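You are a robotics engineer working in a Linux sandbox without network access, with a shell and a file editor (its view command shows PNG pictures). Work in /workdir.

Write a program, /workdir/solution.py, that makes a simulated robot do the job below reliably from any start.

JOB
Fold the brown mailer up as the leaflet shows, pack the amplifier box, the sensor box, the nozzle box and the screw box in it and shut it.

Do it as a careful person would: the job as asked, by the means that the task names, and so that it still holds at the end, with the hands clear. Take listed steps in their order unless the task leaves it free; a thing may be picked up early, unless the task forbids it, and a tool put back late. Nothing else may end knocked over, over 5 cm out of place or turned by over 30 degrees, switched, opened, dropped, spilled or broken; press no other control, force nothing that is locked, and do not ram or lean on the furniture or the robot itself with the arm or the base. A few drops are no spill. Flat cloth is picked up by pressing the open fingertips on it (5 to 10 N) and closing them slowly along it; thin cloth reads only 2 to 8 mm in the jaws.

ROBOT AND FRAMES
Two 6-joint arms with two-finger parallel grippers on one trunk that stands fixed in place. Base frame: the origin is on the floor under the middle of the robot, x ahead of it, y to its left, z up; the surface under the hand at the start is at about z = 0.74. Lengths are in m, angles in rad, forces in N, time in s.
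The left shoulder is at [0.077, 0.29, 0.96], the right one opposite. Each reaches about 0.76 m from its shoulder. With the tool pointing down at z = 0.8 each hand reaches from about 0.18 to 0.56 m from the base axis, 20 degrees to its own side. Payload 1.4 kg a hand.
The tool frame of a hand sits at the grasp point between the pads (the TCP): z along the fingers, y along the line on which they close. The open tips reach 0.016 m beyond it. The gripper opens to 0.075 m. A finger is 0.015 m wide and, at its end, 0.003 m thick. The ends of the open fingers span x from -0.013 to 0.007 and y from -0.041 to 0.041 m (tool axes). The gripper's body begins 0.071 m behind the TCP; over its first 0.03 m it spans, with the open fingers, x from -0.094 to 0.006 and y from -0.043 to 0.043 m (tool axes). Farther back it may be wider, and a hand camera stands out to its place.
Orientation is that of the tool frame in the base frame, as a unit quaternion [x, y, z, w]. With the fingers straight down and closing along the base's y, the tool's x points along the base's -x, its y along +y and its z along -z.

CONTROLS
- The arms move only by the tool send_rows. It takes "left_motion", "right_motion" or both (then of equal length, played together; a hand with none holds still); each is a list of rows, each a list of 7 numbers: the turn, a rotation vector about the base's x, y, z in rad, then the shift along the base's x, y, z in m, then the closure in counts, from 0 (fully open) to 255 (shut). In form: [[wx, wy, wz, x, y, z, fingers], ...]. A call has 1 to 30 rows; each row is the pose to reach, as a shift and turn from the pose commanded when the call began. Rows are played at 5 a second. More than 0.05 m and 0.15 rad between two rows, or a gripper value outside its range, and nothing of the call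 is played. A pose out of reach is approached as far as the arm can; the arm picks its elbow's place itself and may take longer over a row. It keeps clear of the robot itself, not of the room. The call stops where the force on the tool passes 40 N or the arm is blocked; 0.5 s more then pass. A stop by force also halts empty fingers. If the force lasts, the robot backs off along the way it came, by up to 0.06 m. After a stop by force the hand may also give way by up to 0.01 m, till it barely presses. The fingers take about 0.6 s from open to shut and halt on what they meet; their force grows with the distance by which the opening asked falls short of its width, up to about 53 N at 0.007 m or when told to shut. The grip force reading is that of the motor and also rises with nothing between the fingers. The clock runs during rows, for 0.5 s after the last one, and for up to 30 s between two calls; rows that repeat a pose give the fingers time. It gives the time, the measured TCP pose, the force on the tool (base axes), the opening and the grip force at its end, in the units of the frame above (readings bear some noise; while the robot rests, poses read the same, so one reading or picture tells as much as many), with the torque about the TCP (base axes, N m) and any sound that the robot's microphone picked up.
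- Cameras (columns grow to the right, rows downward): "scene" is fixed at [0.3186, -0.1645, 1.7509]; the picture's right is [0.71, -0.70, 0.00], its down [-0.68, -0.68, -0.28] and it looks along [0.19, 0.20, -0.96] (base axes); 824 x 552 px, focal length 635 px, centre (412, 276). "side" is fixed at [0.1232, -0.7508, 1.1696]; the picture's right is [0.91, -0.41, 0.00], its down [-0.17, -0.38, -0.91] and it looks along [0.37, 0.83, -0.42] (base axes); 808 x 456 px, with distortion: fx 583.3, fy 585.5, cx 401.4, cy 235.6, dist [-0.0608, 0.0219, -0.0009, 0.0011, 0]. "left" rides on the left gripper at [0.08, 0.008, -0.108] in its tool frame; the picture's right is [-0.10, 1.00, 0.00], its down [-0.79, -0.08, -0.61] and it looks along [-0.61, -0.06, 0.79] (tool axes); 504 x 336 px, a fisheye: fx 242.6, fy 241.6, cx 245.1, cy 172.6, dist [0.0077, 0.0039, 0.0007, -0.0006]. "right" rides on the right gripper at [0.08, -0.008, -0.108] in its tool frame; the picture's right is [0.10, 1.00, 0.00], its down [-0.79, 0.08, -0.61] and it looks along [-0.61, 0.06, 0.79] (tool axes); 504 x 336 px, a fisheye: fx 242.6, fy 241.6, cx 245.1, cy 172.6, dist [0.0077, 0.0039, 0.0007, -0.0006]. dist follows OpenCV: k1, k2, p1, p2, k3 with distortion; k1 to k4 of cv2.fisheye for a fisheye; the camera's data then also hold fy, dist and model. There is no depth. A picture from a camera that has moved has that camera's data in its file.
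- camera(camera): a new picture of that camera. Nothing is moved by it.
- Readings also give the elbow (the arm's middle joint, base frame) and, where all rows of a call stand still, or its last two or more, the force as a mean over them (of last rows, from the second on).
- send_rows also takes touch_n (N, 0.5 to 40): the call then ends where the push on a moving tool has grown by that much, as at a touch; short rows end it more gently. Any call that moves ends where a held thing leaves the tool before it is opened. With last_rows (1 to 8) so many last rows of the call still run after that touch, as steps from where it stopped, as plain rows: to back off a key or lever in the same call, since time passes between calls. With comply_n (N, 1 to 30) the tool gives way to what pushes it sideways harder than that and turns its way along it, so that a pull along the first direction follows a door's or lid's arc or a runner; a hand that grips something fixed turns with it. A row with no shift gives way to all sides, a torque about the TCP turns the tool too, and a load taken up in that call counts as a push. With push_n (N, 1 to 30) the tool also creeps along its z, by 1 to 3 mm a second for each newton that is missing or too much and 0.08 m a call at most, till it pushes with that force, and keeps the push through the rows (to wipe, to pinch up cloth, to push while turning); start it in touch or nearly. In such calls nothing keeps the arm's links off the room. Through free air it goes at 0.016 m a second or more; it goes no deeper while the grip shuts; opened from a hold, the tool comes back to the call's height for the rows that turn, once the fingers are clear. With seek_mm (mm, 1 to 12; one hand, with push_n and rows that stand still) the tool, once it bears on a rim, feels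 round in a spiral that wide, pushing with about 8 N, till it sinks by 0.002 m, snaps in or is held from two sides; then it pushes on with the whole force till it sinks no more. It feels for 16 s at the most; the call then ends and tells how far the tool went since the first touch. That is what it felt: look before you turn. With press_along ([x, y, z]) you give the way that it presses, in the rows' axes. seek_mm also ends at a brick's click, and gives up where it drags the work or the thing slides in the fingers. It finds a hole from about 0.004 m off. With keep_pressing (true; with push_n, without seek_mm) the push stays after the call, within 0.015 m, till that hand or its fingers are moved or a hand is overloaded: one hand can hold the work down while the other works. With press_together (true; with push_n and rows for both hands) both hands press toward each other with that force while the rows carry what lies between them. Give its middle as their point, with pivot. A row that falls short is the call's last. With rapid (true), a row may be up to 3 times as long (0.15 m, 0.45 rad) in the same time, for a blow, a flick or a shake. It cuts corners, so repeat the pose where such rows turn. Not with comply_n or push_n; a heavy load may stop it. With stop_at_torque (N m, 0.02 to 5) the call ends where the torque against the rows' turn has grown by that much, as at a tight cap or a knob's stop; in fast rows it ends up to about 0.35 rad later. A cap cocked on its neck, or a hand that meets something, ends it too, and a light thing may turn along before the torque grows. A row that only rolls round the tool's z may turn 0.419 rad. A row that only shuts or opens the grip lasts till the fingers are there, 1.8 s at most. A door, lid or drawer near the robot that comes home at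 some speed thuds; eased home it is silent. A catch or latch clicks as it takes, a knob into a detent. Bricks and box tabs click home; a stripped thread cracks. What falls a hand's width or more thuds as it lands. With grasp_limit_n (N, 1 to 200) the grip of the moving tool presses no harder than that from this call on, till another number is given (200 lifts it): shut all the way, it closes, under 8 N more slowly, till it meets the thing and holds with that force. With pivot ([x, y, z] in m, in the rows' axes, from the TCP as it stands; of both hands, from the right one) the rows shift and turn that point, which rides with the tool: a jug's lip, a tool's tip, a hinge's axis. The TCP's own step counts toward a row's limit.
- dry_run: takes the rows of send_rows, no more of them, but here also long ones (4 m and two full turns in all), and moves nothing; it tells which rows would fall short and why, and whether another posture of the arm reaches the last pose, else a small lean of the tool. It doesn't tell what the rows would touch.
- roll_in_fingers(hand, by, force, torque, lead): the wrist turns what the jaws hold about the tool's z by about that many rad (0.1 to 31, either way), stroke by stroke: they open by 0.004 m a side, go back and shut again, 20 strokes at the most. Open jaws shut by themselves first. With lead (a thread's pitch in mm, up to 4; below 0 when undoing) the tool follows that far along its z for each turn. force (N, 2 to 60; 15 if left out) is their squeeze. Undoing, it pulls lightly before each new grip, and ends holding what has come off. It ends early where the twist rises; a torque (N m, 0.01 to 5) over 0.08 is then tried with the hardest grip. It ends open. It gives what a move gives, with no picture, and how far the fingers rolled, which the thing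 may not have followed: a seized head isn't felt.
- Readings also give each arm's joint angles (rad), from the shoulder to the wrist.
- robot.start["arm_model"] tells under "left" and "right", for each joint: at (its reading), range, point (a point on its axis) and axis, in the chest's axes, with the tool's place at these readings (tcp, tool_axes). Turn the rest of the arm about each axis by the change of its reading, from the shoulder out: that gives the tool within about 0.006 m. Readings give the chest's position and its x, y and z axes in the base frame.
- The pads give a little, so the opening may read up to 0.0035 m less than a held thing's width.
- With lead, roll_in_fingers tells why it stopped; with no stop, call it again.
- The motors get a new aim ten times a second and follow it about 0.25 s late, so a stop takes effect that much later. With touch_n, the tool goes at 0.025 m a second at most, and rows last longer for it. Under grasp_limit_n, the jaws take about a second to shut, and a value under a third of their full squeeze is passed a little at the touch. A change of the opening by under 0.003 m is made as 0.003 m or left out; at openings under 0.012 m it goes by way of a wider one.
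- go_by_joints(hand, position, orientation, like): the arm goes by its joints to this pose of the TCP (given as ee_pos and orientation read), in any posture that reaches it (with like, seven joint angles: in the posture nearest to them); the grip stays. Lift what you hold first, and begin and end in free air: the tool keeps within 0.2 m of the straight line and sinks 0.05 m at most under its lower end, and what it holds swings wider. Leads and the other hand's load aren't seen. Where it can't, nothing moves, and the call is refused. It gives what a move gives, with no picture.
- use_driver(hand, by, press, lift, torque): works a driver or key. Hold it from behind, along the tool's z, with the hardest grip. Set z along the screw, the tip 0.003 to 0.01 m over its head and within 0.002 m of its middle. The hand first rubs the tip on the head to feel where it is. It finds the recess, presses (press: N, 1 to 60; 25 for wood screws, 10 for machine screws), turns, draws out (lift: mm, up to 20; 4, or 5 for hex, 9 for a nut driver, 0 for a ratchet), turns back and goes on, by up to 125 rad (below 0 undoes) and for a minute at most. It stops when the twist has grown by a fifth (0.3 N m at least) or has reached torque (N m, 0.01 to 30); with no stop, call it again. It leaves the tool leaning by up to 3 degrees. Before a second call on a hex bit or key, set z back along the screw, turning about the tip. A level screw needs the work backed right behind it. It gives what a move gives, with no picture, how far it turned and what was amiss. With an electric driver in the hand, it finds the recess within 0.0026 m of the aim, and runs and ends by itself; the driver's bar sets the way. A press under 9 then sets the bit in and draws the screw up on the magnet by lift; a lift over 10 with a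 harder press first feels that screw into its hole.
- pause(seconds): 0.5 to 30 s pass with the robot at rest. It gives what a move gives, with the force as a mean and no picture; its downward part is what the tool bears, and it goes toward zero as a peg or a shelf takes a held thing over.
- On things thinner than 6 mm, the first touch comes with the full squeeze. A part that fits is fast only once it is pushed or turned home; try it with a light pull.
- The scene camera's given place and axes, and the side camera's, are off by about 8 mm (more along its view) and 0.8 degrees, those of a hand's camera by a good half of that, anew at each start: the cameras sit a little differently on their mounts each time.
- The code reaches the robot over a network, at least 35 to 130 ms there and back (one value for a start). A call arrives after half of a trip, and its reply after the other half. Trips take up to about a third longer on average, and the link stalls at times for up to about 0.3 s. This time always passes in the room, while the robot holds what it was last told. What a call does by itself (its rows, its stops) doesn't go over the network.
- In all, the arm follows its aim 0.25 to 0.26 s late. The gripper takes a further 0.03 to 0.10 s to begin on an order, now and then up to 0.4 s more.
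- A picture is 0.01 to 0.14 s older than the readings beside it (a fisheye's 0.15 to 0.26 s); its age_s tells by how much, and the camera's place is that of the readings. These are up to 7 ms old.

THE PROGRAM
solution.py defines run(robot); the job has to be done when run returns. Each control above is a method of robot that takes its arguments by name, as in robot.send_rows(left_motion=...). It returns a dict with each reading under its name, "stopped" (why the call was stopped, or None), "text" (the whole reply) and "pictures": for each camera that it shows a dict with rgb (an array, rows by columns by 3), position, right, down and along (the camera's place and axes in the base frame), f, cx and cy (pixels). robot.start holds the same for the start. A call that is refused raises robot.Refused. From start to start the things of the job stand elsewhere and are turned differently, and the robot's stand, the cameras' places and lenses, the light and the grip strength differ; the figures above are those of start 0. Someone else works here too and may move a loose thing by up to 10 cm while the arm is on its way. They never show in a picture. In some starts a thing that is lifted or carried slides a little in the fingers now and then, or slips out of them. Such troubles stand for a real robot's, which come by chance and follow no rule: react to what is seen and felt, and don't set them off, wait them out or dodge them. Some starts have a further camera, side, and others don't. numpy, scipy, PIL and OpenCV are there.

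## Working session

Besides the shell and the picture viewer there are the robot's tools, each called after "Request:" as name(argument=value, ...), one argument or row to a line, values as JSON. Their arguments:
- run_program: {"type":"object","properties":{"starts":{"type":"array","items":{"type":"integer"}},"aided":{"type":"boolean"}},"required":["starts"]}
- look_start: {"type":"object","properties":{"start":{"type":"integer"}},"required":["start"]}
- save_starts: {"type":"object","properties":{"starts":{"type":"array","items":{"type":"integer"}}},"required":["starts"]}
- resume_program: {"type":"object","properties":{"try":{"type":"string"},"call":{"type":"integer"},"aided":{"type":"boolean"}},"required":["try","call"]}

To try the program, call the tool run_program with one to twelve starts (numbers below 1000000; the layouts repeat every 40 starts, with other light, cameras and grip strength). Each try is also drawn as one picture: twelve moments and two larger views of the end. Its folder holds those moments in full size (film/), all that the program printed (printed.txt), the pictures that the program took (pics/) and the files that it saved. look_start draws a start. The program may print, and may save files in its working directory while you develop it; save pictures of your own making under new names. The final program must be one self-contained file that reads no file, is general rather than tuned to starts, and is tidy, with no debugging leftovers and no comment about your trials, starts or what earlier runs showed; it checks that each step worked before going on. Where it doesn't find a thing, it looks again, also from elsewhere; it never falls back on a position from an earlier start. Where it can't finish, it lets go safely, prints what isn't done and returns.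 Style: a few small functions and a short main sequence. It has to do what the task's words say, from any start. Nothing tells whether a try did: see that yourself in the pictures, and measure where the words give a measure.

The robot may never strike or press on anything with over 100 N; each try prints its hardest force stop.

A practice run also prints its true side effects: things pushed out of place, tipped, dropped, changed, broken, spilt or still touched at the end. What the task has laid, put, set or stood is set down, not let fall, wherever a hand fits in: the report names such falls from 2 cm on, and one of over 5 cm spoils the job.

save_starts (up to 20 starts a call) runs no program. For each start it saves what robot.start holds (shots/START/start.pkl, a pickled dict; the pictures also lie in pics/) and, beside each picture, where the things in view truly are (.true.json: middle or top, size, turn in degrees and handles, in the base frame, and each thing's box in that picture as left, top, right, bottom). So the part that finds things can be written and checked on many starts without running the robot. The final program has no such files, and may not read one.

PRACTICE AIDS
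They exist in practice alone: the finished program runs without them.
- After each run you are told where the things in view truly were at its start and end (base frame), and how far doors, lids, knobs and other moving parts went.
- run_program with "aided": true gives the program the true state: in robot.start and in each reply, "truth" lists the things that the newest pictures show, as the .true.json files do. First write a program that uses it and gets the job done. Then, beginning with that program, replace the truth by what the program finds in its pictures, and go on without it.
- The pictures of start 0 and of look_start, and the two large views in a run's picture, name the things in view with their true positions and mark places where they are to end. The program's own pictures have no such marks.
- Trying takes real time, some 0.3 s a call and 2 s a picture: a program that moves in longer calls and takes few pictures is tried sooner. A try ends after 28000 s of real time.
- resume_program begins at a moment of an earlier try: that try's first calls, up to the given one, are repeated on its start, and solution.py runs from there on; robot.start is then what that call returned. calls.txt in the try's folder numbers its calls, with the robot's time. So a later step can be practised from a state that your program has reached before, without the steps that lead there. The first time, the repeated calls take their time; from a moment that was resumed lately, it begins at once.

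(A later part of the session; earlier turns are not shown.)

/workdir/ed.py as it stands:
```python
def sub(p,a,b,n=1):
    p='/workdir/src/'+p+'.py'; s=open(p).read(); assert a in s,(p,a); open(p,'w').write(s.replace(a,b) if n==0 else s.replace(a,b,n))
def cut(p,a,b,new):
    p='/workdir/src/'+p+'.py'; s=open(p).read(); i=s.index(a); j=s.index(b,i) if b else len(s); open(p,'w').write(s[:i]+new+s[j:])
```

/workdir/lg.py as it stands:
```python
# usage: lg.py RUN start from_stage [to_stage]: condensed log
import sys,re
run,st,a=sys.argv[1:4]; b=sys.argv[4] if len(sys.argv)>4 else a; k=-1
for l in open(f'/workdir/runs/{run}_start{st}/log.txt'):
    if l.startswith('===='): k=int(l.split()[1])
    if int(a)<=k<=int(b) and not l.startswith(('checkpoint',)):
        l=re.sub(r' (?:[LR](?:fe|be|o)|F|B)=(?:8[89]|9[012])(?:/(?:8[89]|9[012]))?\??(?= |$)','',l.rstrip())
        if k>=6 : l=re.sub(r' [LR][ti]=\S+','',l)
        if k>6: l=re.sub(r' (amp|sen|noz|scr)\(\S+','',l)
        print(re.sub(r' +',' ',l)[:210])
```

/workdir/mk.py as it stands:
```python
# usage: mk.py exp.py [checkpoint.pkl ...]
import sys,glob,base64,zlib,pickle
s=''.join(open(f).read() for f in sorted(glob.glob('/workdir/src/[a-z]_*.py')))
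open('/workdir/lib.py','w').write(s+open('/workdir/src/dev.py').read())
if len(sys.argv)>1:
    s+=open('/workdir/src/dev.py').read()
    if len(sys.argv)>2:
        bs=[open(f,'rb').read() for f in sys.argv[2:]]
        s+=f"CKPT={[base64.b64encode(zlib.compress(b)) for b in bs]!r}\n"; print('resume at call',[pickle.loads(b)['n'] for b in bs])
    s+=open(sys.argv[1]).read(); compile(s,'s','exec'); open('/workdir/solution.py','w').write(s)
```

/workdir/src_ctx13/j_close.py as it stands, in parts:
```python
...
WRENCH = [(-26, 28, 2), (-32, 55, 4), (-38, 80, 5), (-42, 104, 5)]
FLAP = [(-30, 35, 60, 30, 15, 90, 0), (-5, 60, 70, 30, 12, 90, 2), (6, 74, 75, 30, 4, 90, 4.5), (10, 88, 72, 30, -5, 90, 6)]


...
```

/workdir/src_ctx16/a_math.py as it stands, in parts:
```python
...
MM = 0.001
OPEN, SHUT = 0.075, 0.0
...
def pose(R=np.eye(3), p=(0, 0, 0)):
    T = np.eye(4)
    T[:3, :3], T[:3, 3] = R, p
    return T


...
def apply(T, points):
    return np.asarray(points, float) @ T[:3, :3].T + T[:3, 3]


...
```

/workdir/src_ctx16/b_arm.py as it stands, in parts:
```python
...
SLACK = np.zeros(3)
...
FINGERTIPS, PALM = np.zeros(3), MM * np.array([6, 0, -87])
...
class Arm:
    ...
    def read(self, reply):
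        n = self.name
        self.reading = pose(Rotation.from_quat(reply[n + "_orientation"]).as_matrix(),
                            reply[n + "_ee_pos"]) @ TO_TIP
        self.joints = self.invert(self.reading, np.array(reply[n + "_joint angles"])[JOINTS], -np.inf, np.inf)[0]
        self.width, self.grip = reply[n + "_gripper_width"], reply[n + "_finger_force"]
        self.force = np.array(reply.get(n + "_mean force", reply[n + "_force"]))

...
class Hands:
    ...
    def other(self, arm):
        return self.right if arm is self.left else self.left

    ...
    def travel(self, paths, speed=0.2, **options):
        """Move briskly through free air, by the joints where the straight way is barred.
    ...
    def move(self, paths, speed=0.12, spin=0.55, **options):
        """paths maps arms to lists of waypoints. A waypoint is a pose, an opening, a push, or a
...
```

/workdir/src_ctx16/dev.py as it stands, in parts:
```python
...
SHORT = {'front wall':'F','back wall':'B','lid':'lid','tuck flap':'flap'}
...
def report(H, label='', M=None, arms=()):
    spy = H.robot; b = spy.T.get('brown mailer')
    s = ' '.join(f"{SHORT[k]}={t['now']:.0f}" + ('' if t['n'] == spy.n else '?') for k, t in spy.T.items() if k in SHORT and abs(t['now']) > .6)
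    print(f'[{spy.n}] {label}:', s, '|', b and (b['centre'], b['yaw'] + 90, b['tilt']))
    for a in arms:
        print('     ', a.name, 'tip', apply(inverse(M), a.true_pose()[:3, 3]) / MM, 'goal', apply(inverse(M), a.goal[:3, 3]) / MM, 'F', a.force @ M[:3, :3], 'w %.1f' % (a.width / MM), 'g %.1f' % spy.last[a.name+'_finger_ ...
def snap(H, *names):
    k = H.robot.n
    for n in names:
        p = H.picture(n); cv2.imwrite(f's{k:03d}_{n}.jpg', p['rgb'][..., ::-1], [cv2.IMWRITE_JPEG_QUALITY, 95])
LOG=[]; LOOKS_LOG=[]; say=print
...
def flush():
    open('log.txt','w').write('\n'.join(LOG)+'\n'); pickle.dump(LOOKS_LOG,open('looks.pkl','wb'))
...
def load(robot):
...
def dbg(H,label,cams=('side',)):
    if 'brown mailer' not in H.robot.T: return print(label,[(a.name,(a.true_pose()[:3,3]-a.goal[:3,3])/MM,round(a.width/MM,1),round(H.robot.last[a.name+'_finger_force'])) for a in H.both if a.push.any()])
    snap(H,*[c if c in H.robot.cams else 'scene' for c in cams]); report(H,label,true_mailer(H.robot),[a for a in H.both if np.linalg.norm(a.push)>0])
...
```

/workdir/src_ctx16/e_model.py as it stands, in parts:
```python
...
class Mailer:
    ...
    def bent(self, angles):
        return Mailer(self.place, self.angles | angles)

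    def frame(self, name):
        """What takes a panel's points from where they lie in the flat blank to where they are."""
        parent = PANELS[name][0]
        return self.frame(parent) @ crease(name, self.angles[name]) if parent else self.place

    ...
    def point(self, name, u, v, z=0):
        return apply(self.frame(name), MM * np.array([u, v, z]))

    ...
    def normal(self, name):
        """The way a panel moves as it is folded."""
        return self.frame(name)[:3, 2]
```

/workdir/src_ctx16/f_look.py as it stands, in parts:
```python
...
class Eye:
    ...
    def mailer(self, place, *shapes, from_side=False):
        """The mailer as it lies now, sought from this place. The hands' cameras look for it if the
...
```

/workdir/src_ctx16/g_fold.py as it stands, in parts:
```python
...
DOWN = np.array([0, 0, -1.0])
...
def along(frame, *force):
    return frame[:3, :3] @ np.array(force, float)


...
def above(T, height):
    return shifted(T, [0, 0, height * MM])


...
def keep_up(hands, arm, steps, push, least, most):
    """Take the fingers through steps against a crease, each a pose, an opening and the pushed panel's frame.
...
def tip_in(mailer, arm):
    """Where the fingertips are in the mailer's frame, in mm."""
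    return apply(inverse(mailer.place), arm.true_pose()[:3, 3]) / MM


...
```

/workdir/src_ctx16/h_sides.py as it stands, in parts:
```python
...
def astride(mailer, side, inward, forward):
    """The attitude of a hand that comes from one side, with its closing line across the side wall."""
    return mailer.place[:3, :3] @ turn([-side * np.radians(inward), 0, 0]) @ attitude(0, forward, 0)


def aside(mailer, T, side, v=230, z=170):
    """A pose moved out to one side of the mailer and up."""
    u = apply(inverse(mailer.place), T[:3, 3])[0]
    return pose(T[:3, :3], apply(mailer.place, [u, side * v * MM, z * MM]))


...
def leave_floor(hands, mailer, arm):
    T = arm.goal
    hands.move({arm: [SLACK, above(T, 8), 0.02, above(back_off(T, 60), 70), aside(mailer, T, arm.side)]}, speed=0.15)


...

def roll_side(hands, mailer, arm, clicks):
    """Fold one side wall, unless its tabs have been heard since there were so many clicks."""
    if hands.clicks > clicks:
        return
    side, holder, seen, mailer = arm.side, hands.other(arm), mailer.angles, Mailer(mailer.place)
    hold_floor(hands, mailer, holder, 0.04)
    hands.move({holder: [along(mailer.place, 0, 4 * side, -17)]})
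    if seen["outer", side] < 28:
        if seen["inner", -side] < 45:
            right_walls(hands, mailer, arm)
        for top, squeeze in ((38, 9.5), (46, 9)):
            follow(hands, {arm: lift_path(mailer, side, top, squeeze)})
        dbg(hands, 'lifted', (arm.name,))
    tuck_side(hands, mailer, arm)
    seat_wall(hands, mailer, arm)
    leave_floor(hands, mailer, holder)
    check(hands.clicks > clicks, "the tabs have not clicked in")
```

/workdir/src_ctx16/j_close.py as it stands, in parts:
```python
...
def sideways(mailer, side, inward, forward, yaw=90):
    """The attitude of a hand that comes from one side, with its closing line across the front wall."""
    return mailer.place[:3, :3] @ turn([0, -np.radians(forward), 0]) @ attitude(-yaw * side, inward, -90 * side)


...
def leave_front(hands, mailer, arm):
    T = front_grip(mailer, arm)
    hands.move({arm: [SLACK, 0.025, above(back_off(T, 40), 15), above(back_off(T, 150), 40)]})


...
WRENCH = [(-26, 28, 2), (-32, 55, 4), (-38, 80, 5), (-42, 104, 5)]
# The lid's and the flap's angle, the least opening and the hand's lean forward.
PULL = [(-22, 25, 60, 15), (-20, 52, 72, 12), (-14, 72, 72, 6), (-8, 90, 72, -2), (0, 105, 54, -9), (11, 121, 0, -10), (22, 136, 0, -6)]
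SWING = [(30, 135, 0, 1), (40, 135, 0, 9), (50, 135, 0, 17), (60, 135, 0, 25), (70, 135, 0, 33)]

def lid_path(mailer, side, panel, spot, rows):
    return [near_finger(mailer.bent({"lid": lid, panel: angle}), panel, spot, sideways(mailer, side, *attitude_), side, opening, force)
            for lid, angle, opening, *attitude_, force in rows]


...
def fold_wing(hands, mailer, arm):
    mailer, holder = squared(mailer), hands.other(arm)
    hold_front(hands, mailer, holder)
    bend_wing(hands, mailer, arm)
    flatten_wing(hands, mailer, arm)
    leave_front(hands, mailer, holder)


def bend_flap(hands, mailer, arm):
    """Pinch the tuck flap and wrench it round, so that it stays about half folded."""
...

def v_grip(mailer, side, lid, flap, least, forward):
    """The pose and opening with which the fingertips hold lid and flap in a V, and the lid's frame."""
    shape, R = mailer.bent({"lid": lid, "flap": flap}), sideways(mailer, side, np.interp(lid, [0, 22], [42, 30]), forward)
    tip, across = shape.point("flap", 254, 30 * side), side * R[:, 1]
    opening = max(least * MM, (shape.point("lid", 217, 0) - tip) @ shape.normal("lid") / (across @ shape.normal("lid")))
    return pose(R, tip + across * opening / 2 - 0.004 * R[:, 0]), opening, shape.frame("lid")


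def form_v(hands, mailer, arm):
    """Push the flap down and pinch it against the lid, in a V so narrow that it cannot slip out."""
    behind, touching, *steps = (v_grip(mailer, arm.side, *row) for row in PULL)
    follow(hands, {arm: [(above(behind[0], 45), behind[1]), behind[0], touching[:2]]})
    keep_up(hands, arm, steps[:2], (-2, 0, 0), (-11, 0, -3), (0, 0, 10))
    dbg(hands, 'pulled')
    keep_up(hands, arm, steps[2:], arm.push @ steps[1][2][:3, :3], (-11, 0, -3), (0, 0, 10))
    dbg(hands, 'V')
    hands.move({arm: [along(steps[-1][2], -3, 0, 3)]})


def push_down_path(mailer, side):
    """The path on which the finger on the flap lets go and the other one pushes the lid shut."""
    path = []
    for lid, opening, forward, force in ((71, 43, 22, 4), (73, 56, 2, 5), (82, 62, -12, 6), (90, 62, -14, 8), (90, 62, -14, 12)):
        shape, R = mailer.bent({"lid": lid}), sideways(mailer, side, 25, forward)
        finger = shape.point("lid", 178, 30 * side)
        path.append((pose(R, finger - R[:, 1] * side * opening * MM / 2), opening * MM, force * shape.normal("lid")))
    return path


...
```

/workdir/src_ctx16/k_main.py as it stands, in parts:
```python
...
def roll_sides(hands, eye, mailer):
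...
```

```bash
cd /workdir; python3 - <<'E'
from ed import *
# 1. closing
cut('j_close',"# The lid's and the flap's angle, the least opening","\n\ndef lid_path","FLAP = [(-30, 35, 60, 30, 15, 90, 0), (-5, 60, 70, 30, 12, 90, 2), (6, 74, 75, 30, 4, 90, 4.5), (10, 88, 72, 30, -5, 90, 6)]\n")
cut('j_close','def v_grip','def push_down_path','''def v_grip(mailer, side, lid, flap):
    """The pose and opening with which the fingertips hold lid and flap in a V, and the lid's frame."""
    shape, R = mailer.bent({"lid": lid, "flap": flap}), sideways(mailer, side, 30, 0.8 * (lid - 29))
    tip, across = shape.point("flap", 254, 30 * side), side * R[:, 1]
    opening = (shape.point("lid", 217, 0) - tip) @ shape.normal("lid") / (across @ shape.normal("lid"))
    return pose(R, tip + across * opening / 2 - 0.004 * R[:, 0]), opening, shape.frame("lid")


def form_v(hands, mailer, arm):
    """Pull the flap down and pinch it against the lid, in a V so narrow that it cannot slip out."""
    path = lid_path(mailer, arm.side, "flap", (254, 30 * arm.side), FLAP)
    hands.travel({arm: [(above(path[0][0], 45), 0.06)]})
    hands.move({arm: path}, speed=0.08)
    dbg(hands, 'pulled')
    steps = [v_grip(mailer, arm.side, *angles) for angles in ((15, 104), (19, 120), (22, 136))]
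    keep_up(hands, arm, steps, (-4, 0, 0), (-11, 0, -3), (0, 0, 10))
    dbg(hands, 'V')
    hands.move({arm: [along(steps[-1][2], -3, 0, 3)]})


''')
sub('j_close','''    form_v(hands, mailer, arm)
    leave_front(hands, mailer, holder)
    keep_up(hands, arm, [v_grip(mailer, arm.side, *row) for row in SWING], (-3, 0, 2), (-4, 0, 0), (-2, 0, 12))''','''    leave_front(hands, mailer, holder)
    form_v(hands, mailer, arm)
    swing = [v_grip(mailer, arm.side, lid, 135) for lid in range(30, 71, 10)]
    keep_up(hands, arm, swing, (-3, 0, 2), (-4, 0, 0), (-2, 0, 12))''')
# dev: tenths of degrees for the side wall
sub('dev',"""f"{SHORT[k]}={t['now']:.0f}" +""","""(f"{SHORT[k]}={t['now']:.1f}" if label.startswith('press') and SHORT[k][1:] in 'oti' else f"{SHORT[k]}={t['now']:.0f}") +""")
E
grep -n "checkpoint 5" runs/102_start2/log.txt; python3 lg.py 102 2 5 | head -24; grep -n "SHUT\b.*=" src/a_math.py src/e_model.py | head
```

```text
107:checkpoint 5 255
==== 5 roll_sides t 652 real 1423
[270] lifted: Ri=6 Rt=14 Ro=10 Rbe=86? lid=-24 flap=-2? | ([0.409, -0.002, 0.741], -2.0, 0)
 left tip [-3.8 23.7 2.7] goal [-0.6 23.8 4. ] F [-2.5 5.2 21.5] w 39.8 g 0.0 rot 0.7
[274] tucked: Ri=18 Rt=75 lid=-24? flap=-2? | ([0.409, -0.002, 0.741], -2.0, 0)
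 left tip [-3.6 23.5 2.4] goal [-0.6 23.8 4. ] F [-2.5 3.2 20.5] w 39.8 g 0.0 rot 0.7
 right tip [ -4.2 -92.6 56.6] goal [ 1.9 -89.9 40. ] F [-11.4 -7.4 21.1] w 42.2 g 0.1 rot 1.4
[276] tucked: Ri=64 Rt=97 F=86 lid=-24? flap=-2? | ([0.409, -0.003, 0.741], -2.0, 0)
 left tip [-6.8 23.4 2.9] goal [-0.6 24.8 4. ] F [-4. 5.3 21.7] w 53.7 g 0.1 rot 1.2
 right tip [ -5.7 -101.4 29.6] goal [ 1.8 -88.9 40. ] F [-3.4 -0.1 3.5] w 42.8 g 1.2 rot 2.7
[279] pinched: Ri=111 Rt=69 F=86 lid=-24? flap=-2? | ([0.409, -0.004, 0.741], -1.0, 0)
 left tip [-2.7 23.3 2.4] goal [-0.2 25.8 4. ] F [-3. 4.5 19.8] w 40.5 g 1.7 rot 0.7
 STOP 280 send_rows stopped in row 8 (right hand): the force on the tool passed its limit at 40
[281] pressed 11: Ri=109 Rt=69 F=86 lid=-24? flap=-2? | ([0.41, -0.004, 0.741], -1.0, 0)
 left tip [-0.1 19.6 6.9] goal [-1.2 25.8 4. ] F [-2.7 4.8 19.9] w 40.1 g 0.1 rot 2.0
[283] pressed 19: Ri=110 Rt=69 F=86 lid=-24? flap=-2? | ([0.41, -0.004, 0.741], -1.0, 0)
 left tip [-2.9 22.9 2.2] goal [-1.2 25.8 4. ] F [ 0.7 4.4 21.6] w 40.5 g 0.3 rot 0.4
 right tip [ 41.1 -92.6 14.8] goal [ 41.3 -88. 15. ] F [-7.6 -3.6 19.8] w 12.2 g 3.6 rot 1.5
[285] pressed 27: Ri=110 Rt=69 F=86 lid=-24? flap=-2? | ([0.41, -0.004, 0.741], -1.0, 0)
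 left tip [-2.8 22.9 2.1] goal [-1.2 25.8 4. ] F [ 0.9 4.7 21.8] w 40.1 g 0.1 rot 0.4
 right tip [ 39. -93.6 10.1] goal [ 41.3 -88. 15. ] F [-6. -1.9 27.6] w 11.2 g 3.5 rot 2.0
[287] pressed 27: Ri=109 Rt=70 F=86 lid=-24? flap=-2? | ([0.41, -0.004, 0.741], -1.0, 0)
 left tip [-2.7 22.9 2.1] goal [-1.2 25.8 4. ] F [ 0.8 4.5 21.3] w 40.1 g 0.1 rot 0.3
 right tip [ 36.2 -95. 5.7] goal [ 41.3 -88. 15. ] F [-7.2 -3.5 34.5] w 13.6 g 1.4 rot 2.1
[289] pressed 27: Ri=109 Rt=69 F=86 lid=-24? flap=-2? | ([0.41, -0.004, 0.741], -1.0, 0)
src/a_math.py:21:OPEN, SHUT = 0.075, 0.0Exception ignored on flushing sys.stdout:
BrokenPipeError: [Errno 32] Broken pipe
```

```bash
cd /workdir; cat > e1.py <<'E'
import traceback,time
def seat_wall(hands, mailer, arm):
    def hand(u, z, forward):
        return pose(astride(mailer, arm.side, 0, forward), apply(mailer.place, MM * np.array([u, 90 * arm.side, z])))
    def show(label):
        snap(hands,'side' if 'side' in hands.robot.cams else 'scene'); T=hands.robot.T; n='left' if arm.side>0 else 'right'
        o,t,i=(T[n+' '+k]['now'] for k in ('outer wall','wall top','inner wall'))
        say(label,'o %.1f t %.1f i %.1f sum %.1f'%(o,t,i,o+t+i),'tip',tip_in(mailer,arm),'F',arm.force,'w %.1f g %.1f'%(arm.width/MM,arm.grip),'clicks',hands.clicks)
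    home, force, clicks = hand(42, 15, 52), 12, hands.clicks
    hands.move({arm: [(hand(18, 32, 40), 0.042, SLACK), hand(42, 28, 52), hand(42, 19, 52)], hands.other(arm): [0.04]}, speed=0.05)
    arm.bearing = PALM
    hands.move({arm: [SHUT, SLACK, SLACK]}); show('pinched')
    for loose,force in ((0,8),(0,14),(8.5,14),(7,18),(9.5,18),(5.5,18),(8.5,22),(10.5,22),(13,22),(7.5,22)):
        try: hands.move({arm: [(home, force * DOWN), loose*MM, *[home]*7]})
        except Stopped: say('STOP')
        show('open %.1f f %d'%(loose,force))
        if hands.clicks>clicks+1: break
    raise SystemExit
def run(robot):
    H,X=load(robot); eye,m=X['eye'],X['m']
    try: roll_sides(H,eye,m)
    except SystemExit: pass
    except Exception: say(traceback.format_exc())
    flush()
E
python3 mk.py e1.py runs/102_start2/ck_5.pkl
```

```text
resume at call [255]
```

Request:
resume_program(
  try="102_start2",
  call=255,
  aided=true,
)

```text
start 2: the program ran to its end; ended at 738 s after 35 calls; force stops 0; side effects: parcel is still touched; parcel right side is still touched; parcel right inner is still touched; picture: runs/103_start2/film.png
truly, at the start (base frame, m): brown mailer middle [0.478, -0.105, 0.741], turned -112.0 degrees; amplifier box middle [0.376, 0.179, 0.749], turned -30.0 degrees; brown mailer inside top [0.482, -0.106, 0.743], turned -112.0 degrees; sensor box middle [0.502, 0.184, 0.749], turned -179.0 degrees; nozzle box middle [0.515, -0.444, 0.749], turned 46.0 degrees; screw box middle [0.642, -0.398, 0.749], turned -166.0 degrees; brown mailer right inner wall middle [0.407, -0.277, 0.741], turned to 0.0 degrees (shut 90.0, open 0.0); brown mailer right front ear middle [0.36, -0.179, 0.741], turned to -0.0 degrees (shut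 90.0, open 0.0); brown mailer right wall top middle [0.419, -0.248, 0.741], turned to 0.0 degrees (shut 90.0, open 0.0); brown mailer left front ear middle [0.446, 0.031, 0.741], turned to -0.0 degrees (shut 90.0, open 0.0); brown mailer right outer wall middle [0.432, -0.218, 0.741], turned to -0.0 degrees (shut 90.0, open 0.0); brown mailer front wall middle [0.402, -0.073, 0.741], turned to 0.0 degrees (shut 90.0, open 0.0); brown mailer right back ear middle [0.51, -0.241, 0.741], turned to 0.0 degrees (shut 90.0, open 0.0); brown mailer left outer wall middle [0.525, 0.008, 0.741], turned to -0.0 degrees (shut 90.0, open 0.0); brown mailer left wall top middle [0.538, 0.038, 0.741], turned to 0.0 degrees (shut 90.0, open 0.0); brown mailer left inner wall middle [0.55, 0.068, 0.741], turned to 0.0 degrees (shut 90.0, open 0.0)
truly, at the end (base frame, m): brown mailer middle [0.144, -0.392, 0.942], turned -96.0 degrees; amplifier box middle [0.635, 0.262, 0.749], turned -1.0 degrees; brown mailer inside top [0.148, -0.392, 0.94], turned -96.0 degrees; sensor box middle [0.634, 0.185, 0.749], turned -90.0 degrees; nozzle box middle [0.515, -0.444, 0.749], turned 46.0 degrees; screw box middle [0.591, -0.372, 0.749], turned -142.0 degrees; brown mailer right back ear middle [0.175, -0.485, 0.936], turned to 89.6 degrees (shut 90.0, open 0.0); brown mailer right outer wall middle [0.155, -0.487, 0.958], turned to 90.0 degrees (shut 90.0, open 0.0); brown mailer right inner wall middle [0.156, -0.481, 0.959], turned to 90.2 degrees (shut 90.0, open 0.0); brown mailer right wall top middle [0.175, -0.487, 0.979], turned to 90.3 degrees (shut 90.0, open 0.0); brown mailer right front ear middle [0.132, -0.483, 0.979], turned to 89.6 degrees (shut 90.0, open 0.0); brown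 mailer back wall middle [0.203, -0.397, 0.925], turned to 90.5 degrees (shut 90.0, open 0.0); brown mailer right lid wing middle [0.261, -0.508, 0.961], turned to 0.0 degrees (shut 90.0, open 0.0); brown mailer front wall middle [0.125, -0.392, 1.0], turned to 88.3 degrees (shut 90.0, open 0.0); brown mailer lid middle [0.271, -0.406, 0.965], turned to -24.2 degrees (shut 90.0, open 0.0); brown mailer left back ear middle [0.195, -0.299, 0.944], turned to 71.4 degrees (shut 90.0, open 0.0)
truly, parts that move: brown mailer right inner wall turns from 90 (shut) to 0 (open) degrees: 0 at the start, 0 to 112 on the way, 90.2 at the end; brown mailer right front ear turns from 90 (shut) to 0 (open) degrees: -0 at the start, -78.4 to 150.1 on the way, 89.6 at the end; brown mailer right wall top turns from 90 (shut) to 0 (open) degrees: 0 at the start, 0 to 93.1 on the way, 90.3 at the end; brown mailer left front ear turns from 90 (shut) to 0 (open) degrees: -0 at the start, -78.4 to 153.9 on the way, 91.8 at the end; brown mailer right outer wall turns from 90 (shut) to 0 (open) degrees: -0 at the start, -0 to 90.4 on the way, 90 at the end; brown mailer front wall turns from 90 (shut) to 0 (open) degrees: 0 at the start, -0.1 to 162.7 on the way, 88.3 at the end; brown mailer right back ear turns from 90 (shut) to 0 (open) degrees: 0 at the start, -78.7 to 145.1 on the way, 89.6 at the end; brown mailer left outer wall turns from 90 (shut) to 0 (open) degrees: -0 at the start, -0 to 0.6 on the way, 0.5 at the end
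pinched o 90.3 t 68.0 i 112.0 sum 270.3 tip [ 43.1 -93.3  23.7] F [-2.1 -1.3  4.1] w 8.5 g 31.0 clicks 0
open 0.0 f 8 o 90.3 t 68.1 i 111.9 sum 270.3 tip [ 42.1 -93.8  21.6] F [-3.7 -1.5 15. ] w 8.5 g 31.9 clicks 0
open 0.0 f 14 o 90.3 t 68.1 i 111.9 sum 270.3 tip [ 41.8 -94.3  20.4] F [-2.2 -0.9 18.2] w 8.5 g 31.5 clicks 0
open 8.5 f 14 o 90.3 t 68.1 i 111.9 sum 270.3 tip [ 41.8 -94.3  20.4] F [-2.2 -1.1 18.1] w 8.5 g 31.7 clicks 0
open 7.0 f 18 o 90.3 t 68.2 i 111.8 sum 270.3 tip [ 40.9 -95.1  19.2] F [-2.5 -1.2 20.9] w 8.8 g 31.5 clicks 0
open 9.5 f 18 o 90.4 t 90.7 i 89.8 sum 270.9 tip [ 37.4 -95.8  12.2] F [ 0.1 -0.1 18.2] w 10.2 g 6.2 clicks 2
```

```bash
cd /workdir; python3 - <<'E'
s=open('e1.py').read()
a=s.index("    for loose,force in"); b=s.index("    raise SystemExit")
s=s[:a]+'''    for force in (0,14):
      hands.move({arm: [0.015, (home, force * DOWN), *[home]*4]},grasp_limit_n=200); show('open f %d'%force)
      for limit in (3,6,9,12,16,20,26,200):
        try: hands.move({arm: [SHUT, *[home]*5]},grasp_limit_n=limit)
        except Stopped: say('STOP')
        show('limit %d'%limit)
        if hands.clicks>clicks+1: raise SystemExit
'''+s[b:]
s=s.replace("home, force, clicks = hand(42, 15, 52)","home, force, clicks = hand(42, 19, 52)")
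open('e1.py','w').write(s)
E
python3 mk.py e1.py runs/102_start2/ck_5.pkl
```

```text
resume at call [255]
```

Request:
resume_program(
  try="102_start2",
  call=255,
  aided=true,
)

```text
start 2: the program ran to its end; ended at 760 s after 61 calls; force stops 0; side effects: parcel is still touched; parcel front is still touched; parcel right side is still touched; parcel right inner is still touched; picture: runs/104_start2/film.png
truly, at the start (base frame, m): brown mailer middle [0.478, -0.105, 0.741], turned -112.0 degrees; amplifier box middle [0.376, 0.179, 0.749], turned -30.0 degrees; brown mailer inside top [0.482, -0.106, 0.743], turned -112.0 degrees; sensor box middle [0.502, 0.184, 0.749], turned -179.0 degrees; nozzle box middle [0.515, -0.444, 0.749], turned 46.0 degrees; screw box middle [0.642, -0.398, 0.749], turned -166.0 degrees; brown mailer right inner wall middle [0.407, -0.277, 0.741], turned to 0.0 degrees (shut 90.0, open 0.0); brown mailer right front ear middle [0.36, -0.179, 0.741], turned to -0.0 degrees (shut 90.0, open 0.0); brown mailer right wall top middle [0.419, -0.248, 0.741], turned to 0.0 degrees (shut 90.0, open 0.0); brown mailer left front ear middle [0.446, 0.031, 0.741], turned to -0.0 degrees (shut 90.0, open 0.0); brown mailer right outer wall middle [0.432, -0.218, 0.741], turned to -0.0 degrees (shut 90.0, open 0.0); brown mailer front wall middle [0.402, -0.073, 0.741], turned to 0.0 degrees (shut 90.0, open 0.0); brown mailer right back ear middle [0.51, -0.241, 0.741], turned to 0.0 degrees (shut 90.0, open 0.0); brown mailer left outer wall middle [0.525, 0.008, 0.741], turned to -0.0 degrees (shut 90.0, open 0.0); brown mailer left wall top middle [0.538, 0.038, 0.741], turned to 0.0 degrees (shut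 90.0, open 0.0); brown mailer left inner wall middle [0.55, 0.068, 0.741], turned to 0.0 degrees (shut 90.0, open 0.0)
truly, at the end (base frame, m): brown mailer middle [0.14, -0.394, 0.953], turned -95.0 degrees; amplifier box middle [0.635, 0.262, 0.749], turned -1.0 degrees; sensor box middle [0.634, 0.185, 0.749], turned -90.0 degrees; nozzle box middle [0.515, -0.444, 0.749], turned 46.0 degrees; screw box middle [0.591, -0.372, 0.749], turned -142.0 degrees; brown mailer right back ear middle [0.172, -0.487, 0.943], turned to 89.8 degrees (shut 90.0, open 0.0); brown mailer right outer wall middle [0.153, -0.49, 0.966], turned to 90.3 degrees (shut 90.0, open 0.0); brown mailer right inner wall middle [0.155, -0.484, 0.968], turned to 102.9 degrees (shut 90.0, open 0.0); brown mailer right wall top middle [0.175, -0.49, 0.987], turned to 77.5 degrees (shut 90.0, open 0.0); brown mailer right front ear middle [0.131, -0.486, 0.99], turned to 89.8 degrees (shut 90.0, open 0.0); brown mailer right lid wing middle [0.258, -0.509, 0.965], turned to 0.0 degrees (shut 90.0, open 0.0); brown mailer back wall middle [0.198, -0.398, 0.933], turned to 91.1 degrees (shut 90.0, open 0.0); brown mailer front wall middle [0.122, -0.397, 1.013], turned to 85.5 degrees (shut 90.0, open 0.0); brown mailer lid middle [0.267, -0.407, 0.971], turned to -23.9 degrees (shut 90.0, open 0.0); brown mailer tuck flap middle [0.34, -0.415, 0.997], turned to -2.0 degrees (shut 90.0, open 0.0); brown mailer left back ear middle [0.192, -0.295, 0.953], turned to 55.7 degrees (shut 90.0, open 0.0)
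truly, parts that move: brown mailer right inner wall turns from 90 (shut) to 0 (open) degrees: 0 at the start, 0 to 111.2 on the way, 102.9 at the end; brown mailer right front ear turns from 90 (shut) to 0 (open) degrees: -0 at the start, -0 to 90.7 on the way, 89.8 at the end; brown mailer right wall top turns from 90 (shut) to 0 (open) degrees: 0 at the start, 0 to 93.4 on the way, 77.5 at the end; brown mailer left front ear turns from 90 (shut) to 0 (open) degrees: -0 at the start, -0 to 91.9 on the way, 91.8 at the end; brown mailer right outer wall turns from 90 (shut) to 0 (open) degrees: -0 at the start, -0 to 90.5 on the way, 90.3 at the end; brown mailer front wall turns from 90 (shut) to 0 (open) degrees: 0 at the start, 0 to 92.5 on the way, 85.5 at the end; brown mailer right back ear turns from 90 (shut) to 0 (open) degrees: 0 at the start, 0 to 90.7 on the way, 89.8 at the end; brown mailer left outer wall turns from 90 (shut) to 0 (open) degrees: -0 at the start, -0 to 0.4 on the way, 0.4 at the end
pinched o 90.2 t 68.8 i 111.2 sum 270.2 tip [ 43.5 -92.9  24.3] F [-1.8 -0.9  4.7] w 8.5 g 57.7 clicks 0
open f 0 o 89.3 t 72.2 i 100.1 sum 261.6 tip [ 42.6 -90.7  23.7] F [-1.2 -0.6  3.3] w 15.6 g 0.4 clicks 0
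limit 3 o 90.4 t 69.3 i 105.1 sum 264.8 tip [ 42.5 -90.7  23.8] F [-1.  -1.1  3.7] w 12.6 g 6.8 clicks 0
limit 6 o 90.4 t 69.2 i 105.5 sum 265.1 tip [ 42.5 -90.8  23.8] F [-1.5 -1.2  4.2] w 12.6 g 6.4 clicks 0
limit 9 o 90.4 t 69.1 i 105.6 sum 265.1 tip [ 42.5 -90.8  23.8] F [-1.1 -1.2  4.1] w 12.6 g 6.1 clicks 0
limit 12 o 90.3 t 69.7 i 110.3 sum 270.3 tip [ 42.8 -93.1  23.4] F [-2.1 -1.4  4. ] w 8.8 g 26.5 clicks 0
limit 16 o 90.3 t 69.7 i 110.3 sum 270.3 tip [ 42.8 -93.1  23.4] F [-2.  -1.3  3.7] w 8.8 g 26.4 clicks 0
limit 20 o 90.3 t 69.7 i 110.3 sum 270.3 tip [ 42.9 -93.1  23.4] F [-2.1 -1.1  4. ] w 8.8 g 26.1 clicks 0
limit 26 o 90.3 t 69.7 i 110.3 sum 270.3 tip [ 42.9 -93.1  23.4] F [-2.1 -1.3  4. ] w 8.8 g 26.6 clicks 0
limit 200 o 90.3 t 69.7 i 110.3 sum 270.3 tip [ 42.9 -93.1  23.4] F [-2.2 -1.1  4. ] w 8.8 g 26.6 clicks 0
open f 14 o 89.9 t 69.4 i 109.3 sum 268.6 tip [ 38.2 -94.9  15.3] F [ 1.7  1.2 13.2] w 14.6 g 0.1 clicks 0
limit 3 o 90.5 t 68.6 i 110.2 sum 269.3 tip [ 38.3 -95.1  15.1] F [ 0.8  0.4 14.2] w 12.6 g 4.6 clicks 0
limit 6 o 90.5 t 68.6 i 110.2 sum 269.3 tip [ 38.3 -95.1  15.1] F [ 0.6  0.4 14.3] w 12.2 g 4.2 clicks 0
limit 9 o 90.2 t 78.5 i 101.9 sum 270.6 tip [ 38.2 -94.4  13.9] F [ 0.9  0.4 12.5] w 8.8 g 32.3 clicks 0
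limit 12 o 90.2 t 78.5 i 101.9 sum 270.6 tip [ 38.2 -94.4  13.8] F [ 1.   0.6 12.2] w 8.8 g 32.3 clicks 0
limit 16 o 90.2 t 78.5 i 101.8 sum 270.5 tip [ 38.2 -94.4  13.8] F [ 0.7  0.3 12.6] w 8.8 g 32.4 clicks 0
limit 20 o 90.2 t 78.5 i 101.8 sum 270.5 tip [ 38.2 -94.4  13.8] F [ 0.9  0.5 12.6] w 8.8 g 32.5 clicks 0
limit 26 o 90.2 t 78.6 i 101.8 sum 270.6 tip [ 38.2 -94.4  13.8] F [ 0.7  0.1 12.7] w 8.8 g 32.5 clicks 0
limit 200 o 90.2 t 78.6 i 101.8 sum 270.6 tip [ 38.2 -94.5  13.8] F [ 0.5  0.3 12.6] w 8.8 g 32.8 clicks 0
```

```bash
cd /workdir; python3 - <<'E'
s=open('e1.py').read()
a=s.index("    for force in (0,14)"); b=s.index("    raise SystemExit\ndef run")
s=s[:a]+'''    home=hand(42,15,52)
    for force,loose in ((15,0.01),(19,0.01),(27,0.0115),(27,0.01),(27,0.013),(20,0.01),(14,0.01),(14,0.013),(14,0.01)):
        try: 
            hands.move({arm: [SHUT, (home, force * DOWN), home]}); show('shut f %d'%force)
            hands.move({arm: [loose, home, home, home]}); show('loose %.4f'%loose)
        except Stopped: say('STOP'); show('stop')
        if hands.clicks>clicks+1: raise SystemExit
'''+s[b:]
open('e1.py','w').write(s)
E
python3 mk.py e1.py runs/102_start2/ck_5.pkl
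```

```text
resume at call [255]
```

Request:
resume_program(
  try="102_start2",
  call=255,
  aided=true,
)

```text
start 2: the program ran to its end; ended at 739 s after 47 calls; force stops 2, the hardest at 40 N; side effects: none; picture: runs/105_start2/film.png
truly, at the start (base frame, m): brown mailer middle [0.478, -0.105, 0.741], turned -112.0 degrees; amplifier box middle [0.376, 0.179, 0.749], turned -30.0 degrees; brown mailer inside top [0.482, -0.106, 0.743], turned -112.0 degrees; sensor box middle [0.502, 0.184, 0.749], turned -179.0 degrees; nozzle box middle [0.515, -0.444, 0.749], turned 46.0 degrees; screw box middle [0.642, -0.398, 0.749], turned -166.0 degrees; brown mailer right inner wall middle [0.407, -0.277, 0.741], turned to 0.0 degrees (shut 90.0, open 0.0); brown mailer right front ear middle [0.36, -0.179, 0.741], turned to -0.0 degrees (shut 90.0, open 0.0); brown mailer right wall top middle [0.419, -0.248, 0.741], turned to 0.0 degrees (shut 90.0, open 0.0); brown mailer left front ear middle [0.446, 0.031, 0.741], turned to -0.0 degrees (shut 90.0, open 0.0); brown mailer right outer wall middle [0.432, -0.218, 0.741], turned to -0.0 degrees (shut 90.0, open 0.0); brown mailer front wall middle [0.402, -0.073, 0.741], turned to 0.0 degrees (shut 90.0, open 0.0); brown mailer right back ear middle [0.51, -0.241, 0.741], turned to 0.0 degrees (shut 90.0, open 0.0); brown mailer left outer wall middle [0.525, 0.008, 0.741], turned to -0.0 degrees (shut 90.0, open 0.0); brown mailer left wall top middle [0.538, 0.038, 0.741], turned to 0.0 degrees (shut 90.0, open 0.0); brown mailer left inner wall middle [0.55, 0.068, 0.741], turned to 0.0 degrees (shut 90.0, open 0.0)
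truly, at the end (base frame, m): brown mailer middle [0.299, -0.109, 0.741], turned -89.0 degrees; amplifier box middle [0.635, 0.262, 0.749], turned -1.0 degrees; brown mailer inside top [0.303, -0.109, 0.743], turned -89.0 degrees; sensor box middle [0.634, 0.185, 0.749], turned -90.0 degrees; nozzle box middle [0.515, -0.444, 0.749], turned 46.0 degrees; screw box middle [0.591, -0.372, 0.749], turned -142.0 degrees; spare lead plug middle [0.063, 0.698, 0.816], turned 0.0 degrees; spare lead plug middle [0.103, 0.716, 0.816], turned 0.0 degrees; spare lead coupler middle [0.228, 0.716, 0.807], turned 0.0 degrees; spare lead coupler middle [0.288, 0.698, 0.807], turned 0.0 degrees; brown mailer right wall top middle [0.301, -0.199, 0.8], turned to 89.1 degrees (shut 90.0, open 0.0); brown mailer right front ear middle [0.27, -0.199, 0.77], turned to 89.5 degrees (shut 90.0, open 0.0); brown mailer right lid wing middle [0.377, -0.211, 0.847], turned to 0.0 degrees (shut 90.0, open 0.0); brown mailer right outer wall middle [0.301, -0.202, 0.771], turned to 89.5 degrees (shut 90.0, open 0.0); brown mailer right inner wall middle [0.301, -0.195, 0.771], turned to 90.2 degrees (shut 90.0, open 0.0); brown mailer right back ear middle [0.331, -0.198, 0.769], turned to 89.5 degrees (shut 90.0, open 0.0)
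truly, parts that move: brown mailer right inner wall turns from 90 (shut) to 0 (open) degrees: 0 at the start, 0 to 112.8 on the way, 90.2 at the end; brown mailer right front ear turns from 90 (shut) to 0 (open) degrees: -0 at the start, -0 to 91.2 on the way, 89.5 at the end; brown mailer right wall top turns from 90 (shut) to 0 (open) degrees: 0 at the start, 0 to 92 on the way, 89.1 at the end; brown mailer left front ear turns from 90 (shut) to 0 (open) degrees: -0 at the start, -0 to 91.9 on the way, 91.7 at the end; brown mailer right outer wall turns from 90 (shut) to 0 (open) degrees: -0 at the start, -0 to 90.5 on the way, 89.5 at the end; brown mailer front wall turns from 90 (shut) to 0 (open) degrees: 0 at the start, 0 to 92.5 on the way, 88.2 at the end; brown mailer right back ear turns from 90 (shut) to 0 (open) degrees: 0 at the start, 0 to 91.9 on the way, 89.5 at the end; brown mailer left outer wall turns from 90 (shut) to 0 (open) degrees: -0 at the start, -0 to 0.4 on the way, 0.2 at the end
pinched o 90.3 t 69.4 i 110.7 sum 270.4 tip [ 42.7 -93.1  23.3] F [-1.1 -0.3  4.2] w 8.5 g 48.9 clicks 0
shut f 15 o 90.1 t 69.4 i 110.7 sum 270.2 tip [ 41.7 -95.1  20.3] F [-6.4 -0.3 20.6] w 8.5 g 49.1 clicks 0
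STOP
stop o 89.9 t 69.3 i 109.4 sum 268.6 tip [ 44.4 -92.8  22.4] F [-3.4 -0.1 19.3] w 18.4 g 0.0 clicks 0
shut f 19 o 90.4 t 70.1 i 110.0 sum 270.5 tip [ 39.7 -96.5  11.9] F [-11.4  -3.8  25.9] w 8.5 g 58.0 clicks 0
STOP
stop o 89.1 t 69.9 i 98.9 sum 257.9 tip [ 47.2 -89.5  20.4] F [-10.6  -4.6  26.4] w 18.4 g 1.2 clicks 0
shut f 27 o 90.0 t 70.6 i 109.5 sum 270.1 tip [ 39.9 -95.2   8.5] F [-2.6  1.8 24.3] w 8.5 g 47.1 clicks 0
loose 0.0115 o 89.8 t 69.7 i 108.8 sum 268.3 tip [ 39.1 -93.9   7.2] F [-2.4  0.7 26.9] w 11.6 g 0.3 clicks 0
shut f 27 o 90.3 t 67.2 i 112.8 sum 270.3 tip [ 39.2 -94.7   7.1] F [-3.3 -0.6 27.7] w 8.2 g 58.1 clicks 0
loose 0.0100 o 90.5 t 68.8 i 107.6 sum 266.9 tip [ 38.8 -93.4   7. ] F [-1.9  0.4 25.8] w 11.2 g 20.5 clicks 0
shut f 27 o 90.1 t 70.7 i 109.4 sum 270.2 tip [ 39.2 -94.6   7. ] F [-4.3 -0.7 26.3] w 8.5 g 46.6 clicks 0
loose 0.0130 o 89.9 t 89.6 i 90.8 sum 270.3 tip [ 38.4 -93.5   4.8] F [-1.2  0.8 25.6] w 12.6 g 0.1 clicks 2
```

```bash
cd /workdir; python3 - <<'E'
s=open('e1.py').read()
a=s.index("    home=hand(42,15,52)"); b=s.index("    raise SystemExit\ndef run")
s=s[:a]+'''    home=hand(42,17,52)
    for force,limit in ((12,7),(12,14),(12,20),(18,7),(18,14),(18,20),(22,30)):
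        try: 
            hands.move({arm: [0.014, (home, force * DOWN), home, home]},grasp_limit_n=200); show('open f %d'%force)
            hands.move({arm: [SHUT, *[home]*4]},grasp_limit_n=limit); show('limit %d'%limit)
            if hands.clicks>clicks+1: break
        except Stopped: say('STOP'); show('stop')
        if hands.clicks>clicks+1: break
    hands.move({arm: [0.013, SLACK]},grasp_limit_n=200);hands.move({arm: [0.04, hand(10, 85, 40)]});leave_floor(hands,mailer,hands.other(arm))
'''+s[b:]
open('e1.py','w').write(s)
E
python3 mk.py e1.py runs/102_start2/ck_5.pkl
```

```text
resume at call [255]
```

Request:
resume_program(
  try="102_start2",
  call=255,
  aided=true,
)

```text
start 2: the program ran to its end; ended at 745 s after 45 calls; force stops 0; side effects: none; picture: runs/106_start2/film.png
truly, at the start (base frame, m): brown mailer middle [0.478, -0.105, 0.741], turned -112.0 degrees; amplifier box middle [0.376, 0.179, 0.749], turned -30.0 degrees; brown mailer inside top [0.482, -0.106, 0.743], turned -112.0 degrees; sensor box middle [0.502, 0.184, 0.749], turned -179.0 degrees; nozzle box middle [0.515, -0.444, 0.749], turned 46.0 degrees; screw box middle [0.642, -0.398, 0.749], turned -166.0 degrees; brown mailer right inner wall middle [0.407, -0.277, 0.741], turned to 0.0 degrees (shut 90.0, open 0.0); brown mailer right front ear middle [0.36, -0.179, 0.741], turned to -0.0 degrees (shut 90.0, open 0.0); brown mailer right wall top middle [0.419, -0.248, 0.741], turned to 0.0 degrees (shut 90.0, open 0.0); brown mailer left front ear middle [0.446, 0.031, 0.741], turned to -0.0 degrees (shut 90.0, open 0.0); brown mailer right outer wall middle [0.432, -0.218, 0.741], turned to -0.0 degrees (shut 90.0, open 0.0); brown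 mailer front wall middle [0.402, -0.073, 0.741], turned to 0.0 degrees (shut 90.0, open 0.0); brown mailer right back ear middle [0.51, -0.241, 0.741], turned to 0.0 degrees (shut 90.0, open 0.0); brown mailer left outer wall middle [0.525, 0.008, 0.741], turned to -0.0 degrees (shut 90.0, open 0.0); brown mailer left wall top middle [0.538, 0.038, 0.741], turned to 0.0 degrees (shut 90.0, open 0.0); brown mailer left inner wall middle [0.55, 0.068, 0.741], turned to 0.0 degrees (shut 90.0, open 0.0)
truly, at the end (base frame, m): brown mailer middle [0.408, -0.001, 0.741], turned -92.0 degrees; amplifier box middle [0.635, 0.262, 0.749], turned -1.0 degrees; brown mailer inside top [0.412, -0.001, 0.743], turned -92.0 degrees; sensor box middle [0.634, 0.185, 0.749], turned -90.0 degrees; nozzle box middle [0.515, -0.444, 0.749], turned 46.0 degrees; screw box middle [0.591, -0.372, 0.749], turned -142.0 degrees; spare lead plug middle [0.063, 0.698, 0.816], turned 0.0 degrees; spare lead plug middle [0.103, 0.716, 0.816], turned 0.0 degrees; spare lead coupler middle [0.228, 0.716, 0.807], turned 0.0 degrees; spare lead coupler middle [0.288, 0.698, 0.807], turned 0.0 degrees
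truly, parts that move: brown mailer right inner wall turns from 90 (shut) to 0 (open) degrees: 0 at the start, 0 to 112.7 on the way, 94.2 at the end; brown mailer right front ear turns from 90 (shut) to 0 (open) degrees: -0 at the start, -0 to 91.4 on the way, 89.5 at the end; brown mailer right wall top turns from 90 (shut) to 0 (open) degrees: 0 at the start, 0 to 92.1 on the way, 85 at the end; brown mailer left front ear turns from 90 (shut) to 0 (open) degrees: -0 at the start, -0 to 91.9 on the way, 91.7 at the end; brown mailer right outer wall turns from 90 (shut) to 0 (open) degrees: -0 at the start, -0 to 90.5 on the way, 89.5 at the end; brown mailer front wall turns from 90 (shut) to 0 (open) degrees: 0 at the start, 0 to 92.5 on the way, 91.1 at the end; brown mailer right back ear turns from 90 (shut) to 0 (open) degrees: 0 at the start, 0 to 91.4 on the way, 89.5 at the end; brown mailer left outer wall turns from 90 (shut) to 0 (open) degrees: -0 at the start, -0 to 0.4 on the way, 0.2 at the end
pinched o 90.1 t 67.3 i 112.7 sum 270.1 tip [ 44.4 -90.8  22.9] F [-1.1 -1.3  3.6] w 8.5 g 35.4 clicks 0
open f 12 o 89.6 t 70.5 i 104.3 sum 264.4 tip [ 40.5 -89.6  15.2] F [ 1.2  0.8 14.7] w 13.6 g 0.7 clicks 0
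limit 7 o 90.3 t 69.0 i 109.2 sum 268.5 tip [ 40.8 -90.9  15.4] F [-1.6 -0.9 16.5] w 10.5 g 6.1 clicks 0
open f 12 o 90.2 t 69.1 i 109.1 sum 268.4 tip [ 41.  -90.6  15.9] F [-1.2 -0.7 15.7] w 14.6 g 1.4 clicks 0
limit 14 o 90.4 t 68.8 i 109.5 sum 268.7 tip [ 41.2 -90.9  16.1] F [-1.7 -1.5 14.9] w 10.2 g 8.7 clicks 0
open f 12 o 89.6 t 70.0 i 105.6 sum 265.2 tip [ 41.2 -89.9  15.8] F [-1.  -0.5 13.2] w 13.9 g 0.0 clicks 0
limit 20 o 90.5 t 68.9 i 108.6 sum 268.0 tip [ 41.1 -90.3  15.7] F [-1.4 -1.9 15.5] w 10.5 g 20.5 clicks 0
open f 18 o 89.8 t 69.8 i 107.9 sum 267.5 tip [ 39.5 -91.   13.8] F [-0.2  0.2 19.9] w 14.3 g 0.1 clicks 0
limit 7 o 90.0 t 84.6 i 95.9 sum 270.5 tip [ 39.7 -92.7  12.7] F [-0.8 -1.  19.7] w 8.8 g 38.2 clicks 2
```

```bash
cd /workdir; python3 - <<'E'
from ed import *
cut('h_sides','def seat_wall','def roll_side','''def seat_wall(hands, mailer, arm):
    """Press on the double wall with the palm and squeeze it by steps, till its tabs click into the floor."""
    def hand(u, z, forward):
        return pose(astride(mailer, arm.side, 0, forward), apply(mailer.place, MM * np.array([u, 90 * arm.side, z])))

    home, clicks = hand(42, 16, 52), hands.clicks
    hands.move({arm: [(hand(18, 32, 40), 0.042, SLACK), hand(42, 28, 52), hand(42, 19, 52)], hands.other(arm): [0.04]}, speed=0.05)
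    arm.bearing = PALM
    hands.move({arm: [SHUT, SLACK, SLACK, 0.014, home, home]})
    dbg(hands, 'pinched', (arm.name,))
    for force, tight in ((16, 0.007), (20, 0.006), (20, 0.008), (24, 0.007), (16, 0.005), (24, 0.004)):
        with suppress(Stopped):
            hands.move({arm: [0.0145, (home, force * DOWN), home, tight + 0.0035, home, home, tight, home, home, home]})
            dbg(hands, 'pressT %.0f' % force, (arm.name,))
            hands.move({arm: [0.0135, home, home]})
        dbg(hands, 'pressed %.0f' % force, (arm.name,))
        if hands.clicks > clicks + 1:
            break
    hands.move({arm: [0.014, (hand(42, 20, 52), SLACK), 0.04, hand(10, 85, 40), aside(mailer, hand(0, 0, 30), arm.side)]})
    arm.bearing = FINGERTIPS


''')
E
cat > e1.py <<'E'
import traceback,time
def run(robot):
    H,X=load(robot); eye,m=X['eye'],X['m']
    try: roll_sides(H,eye,m)
    except Exception: say(traceback.format_exc())
    flush()
    for i,l in enumerate(LOG):
        if re.match(r'\[\d+\] press',l):
            t=[x for x in LOG[i+1:i+3] if 'tip' in x and abs(float(re.search(r'goal \[ *\S+ +(\S+)',x)[1]))>60]
            S='L' if t and 'left' in t[0] else 'R'
            say(l.split(':')[0],*re.findall(S+r'[oti]=\S+',l),re.sub(r' +',' ',re.sub(r'goal.*?\]|rot.*','',t[0])) if t else '')
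        elif 'click' in l or 'STOP' in l or 'TROUBLE' in l: say(l[:60])
E
python3 mk.py e1.py runs/102_start2/ck_5.pkl
```

```text
resume at call [255]
```

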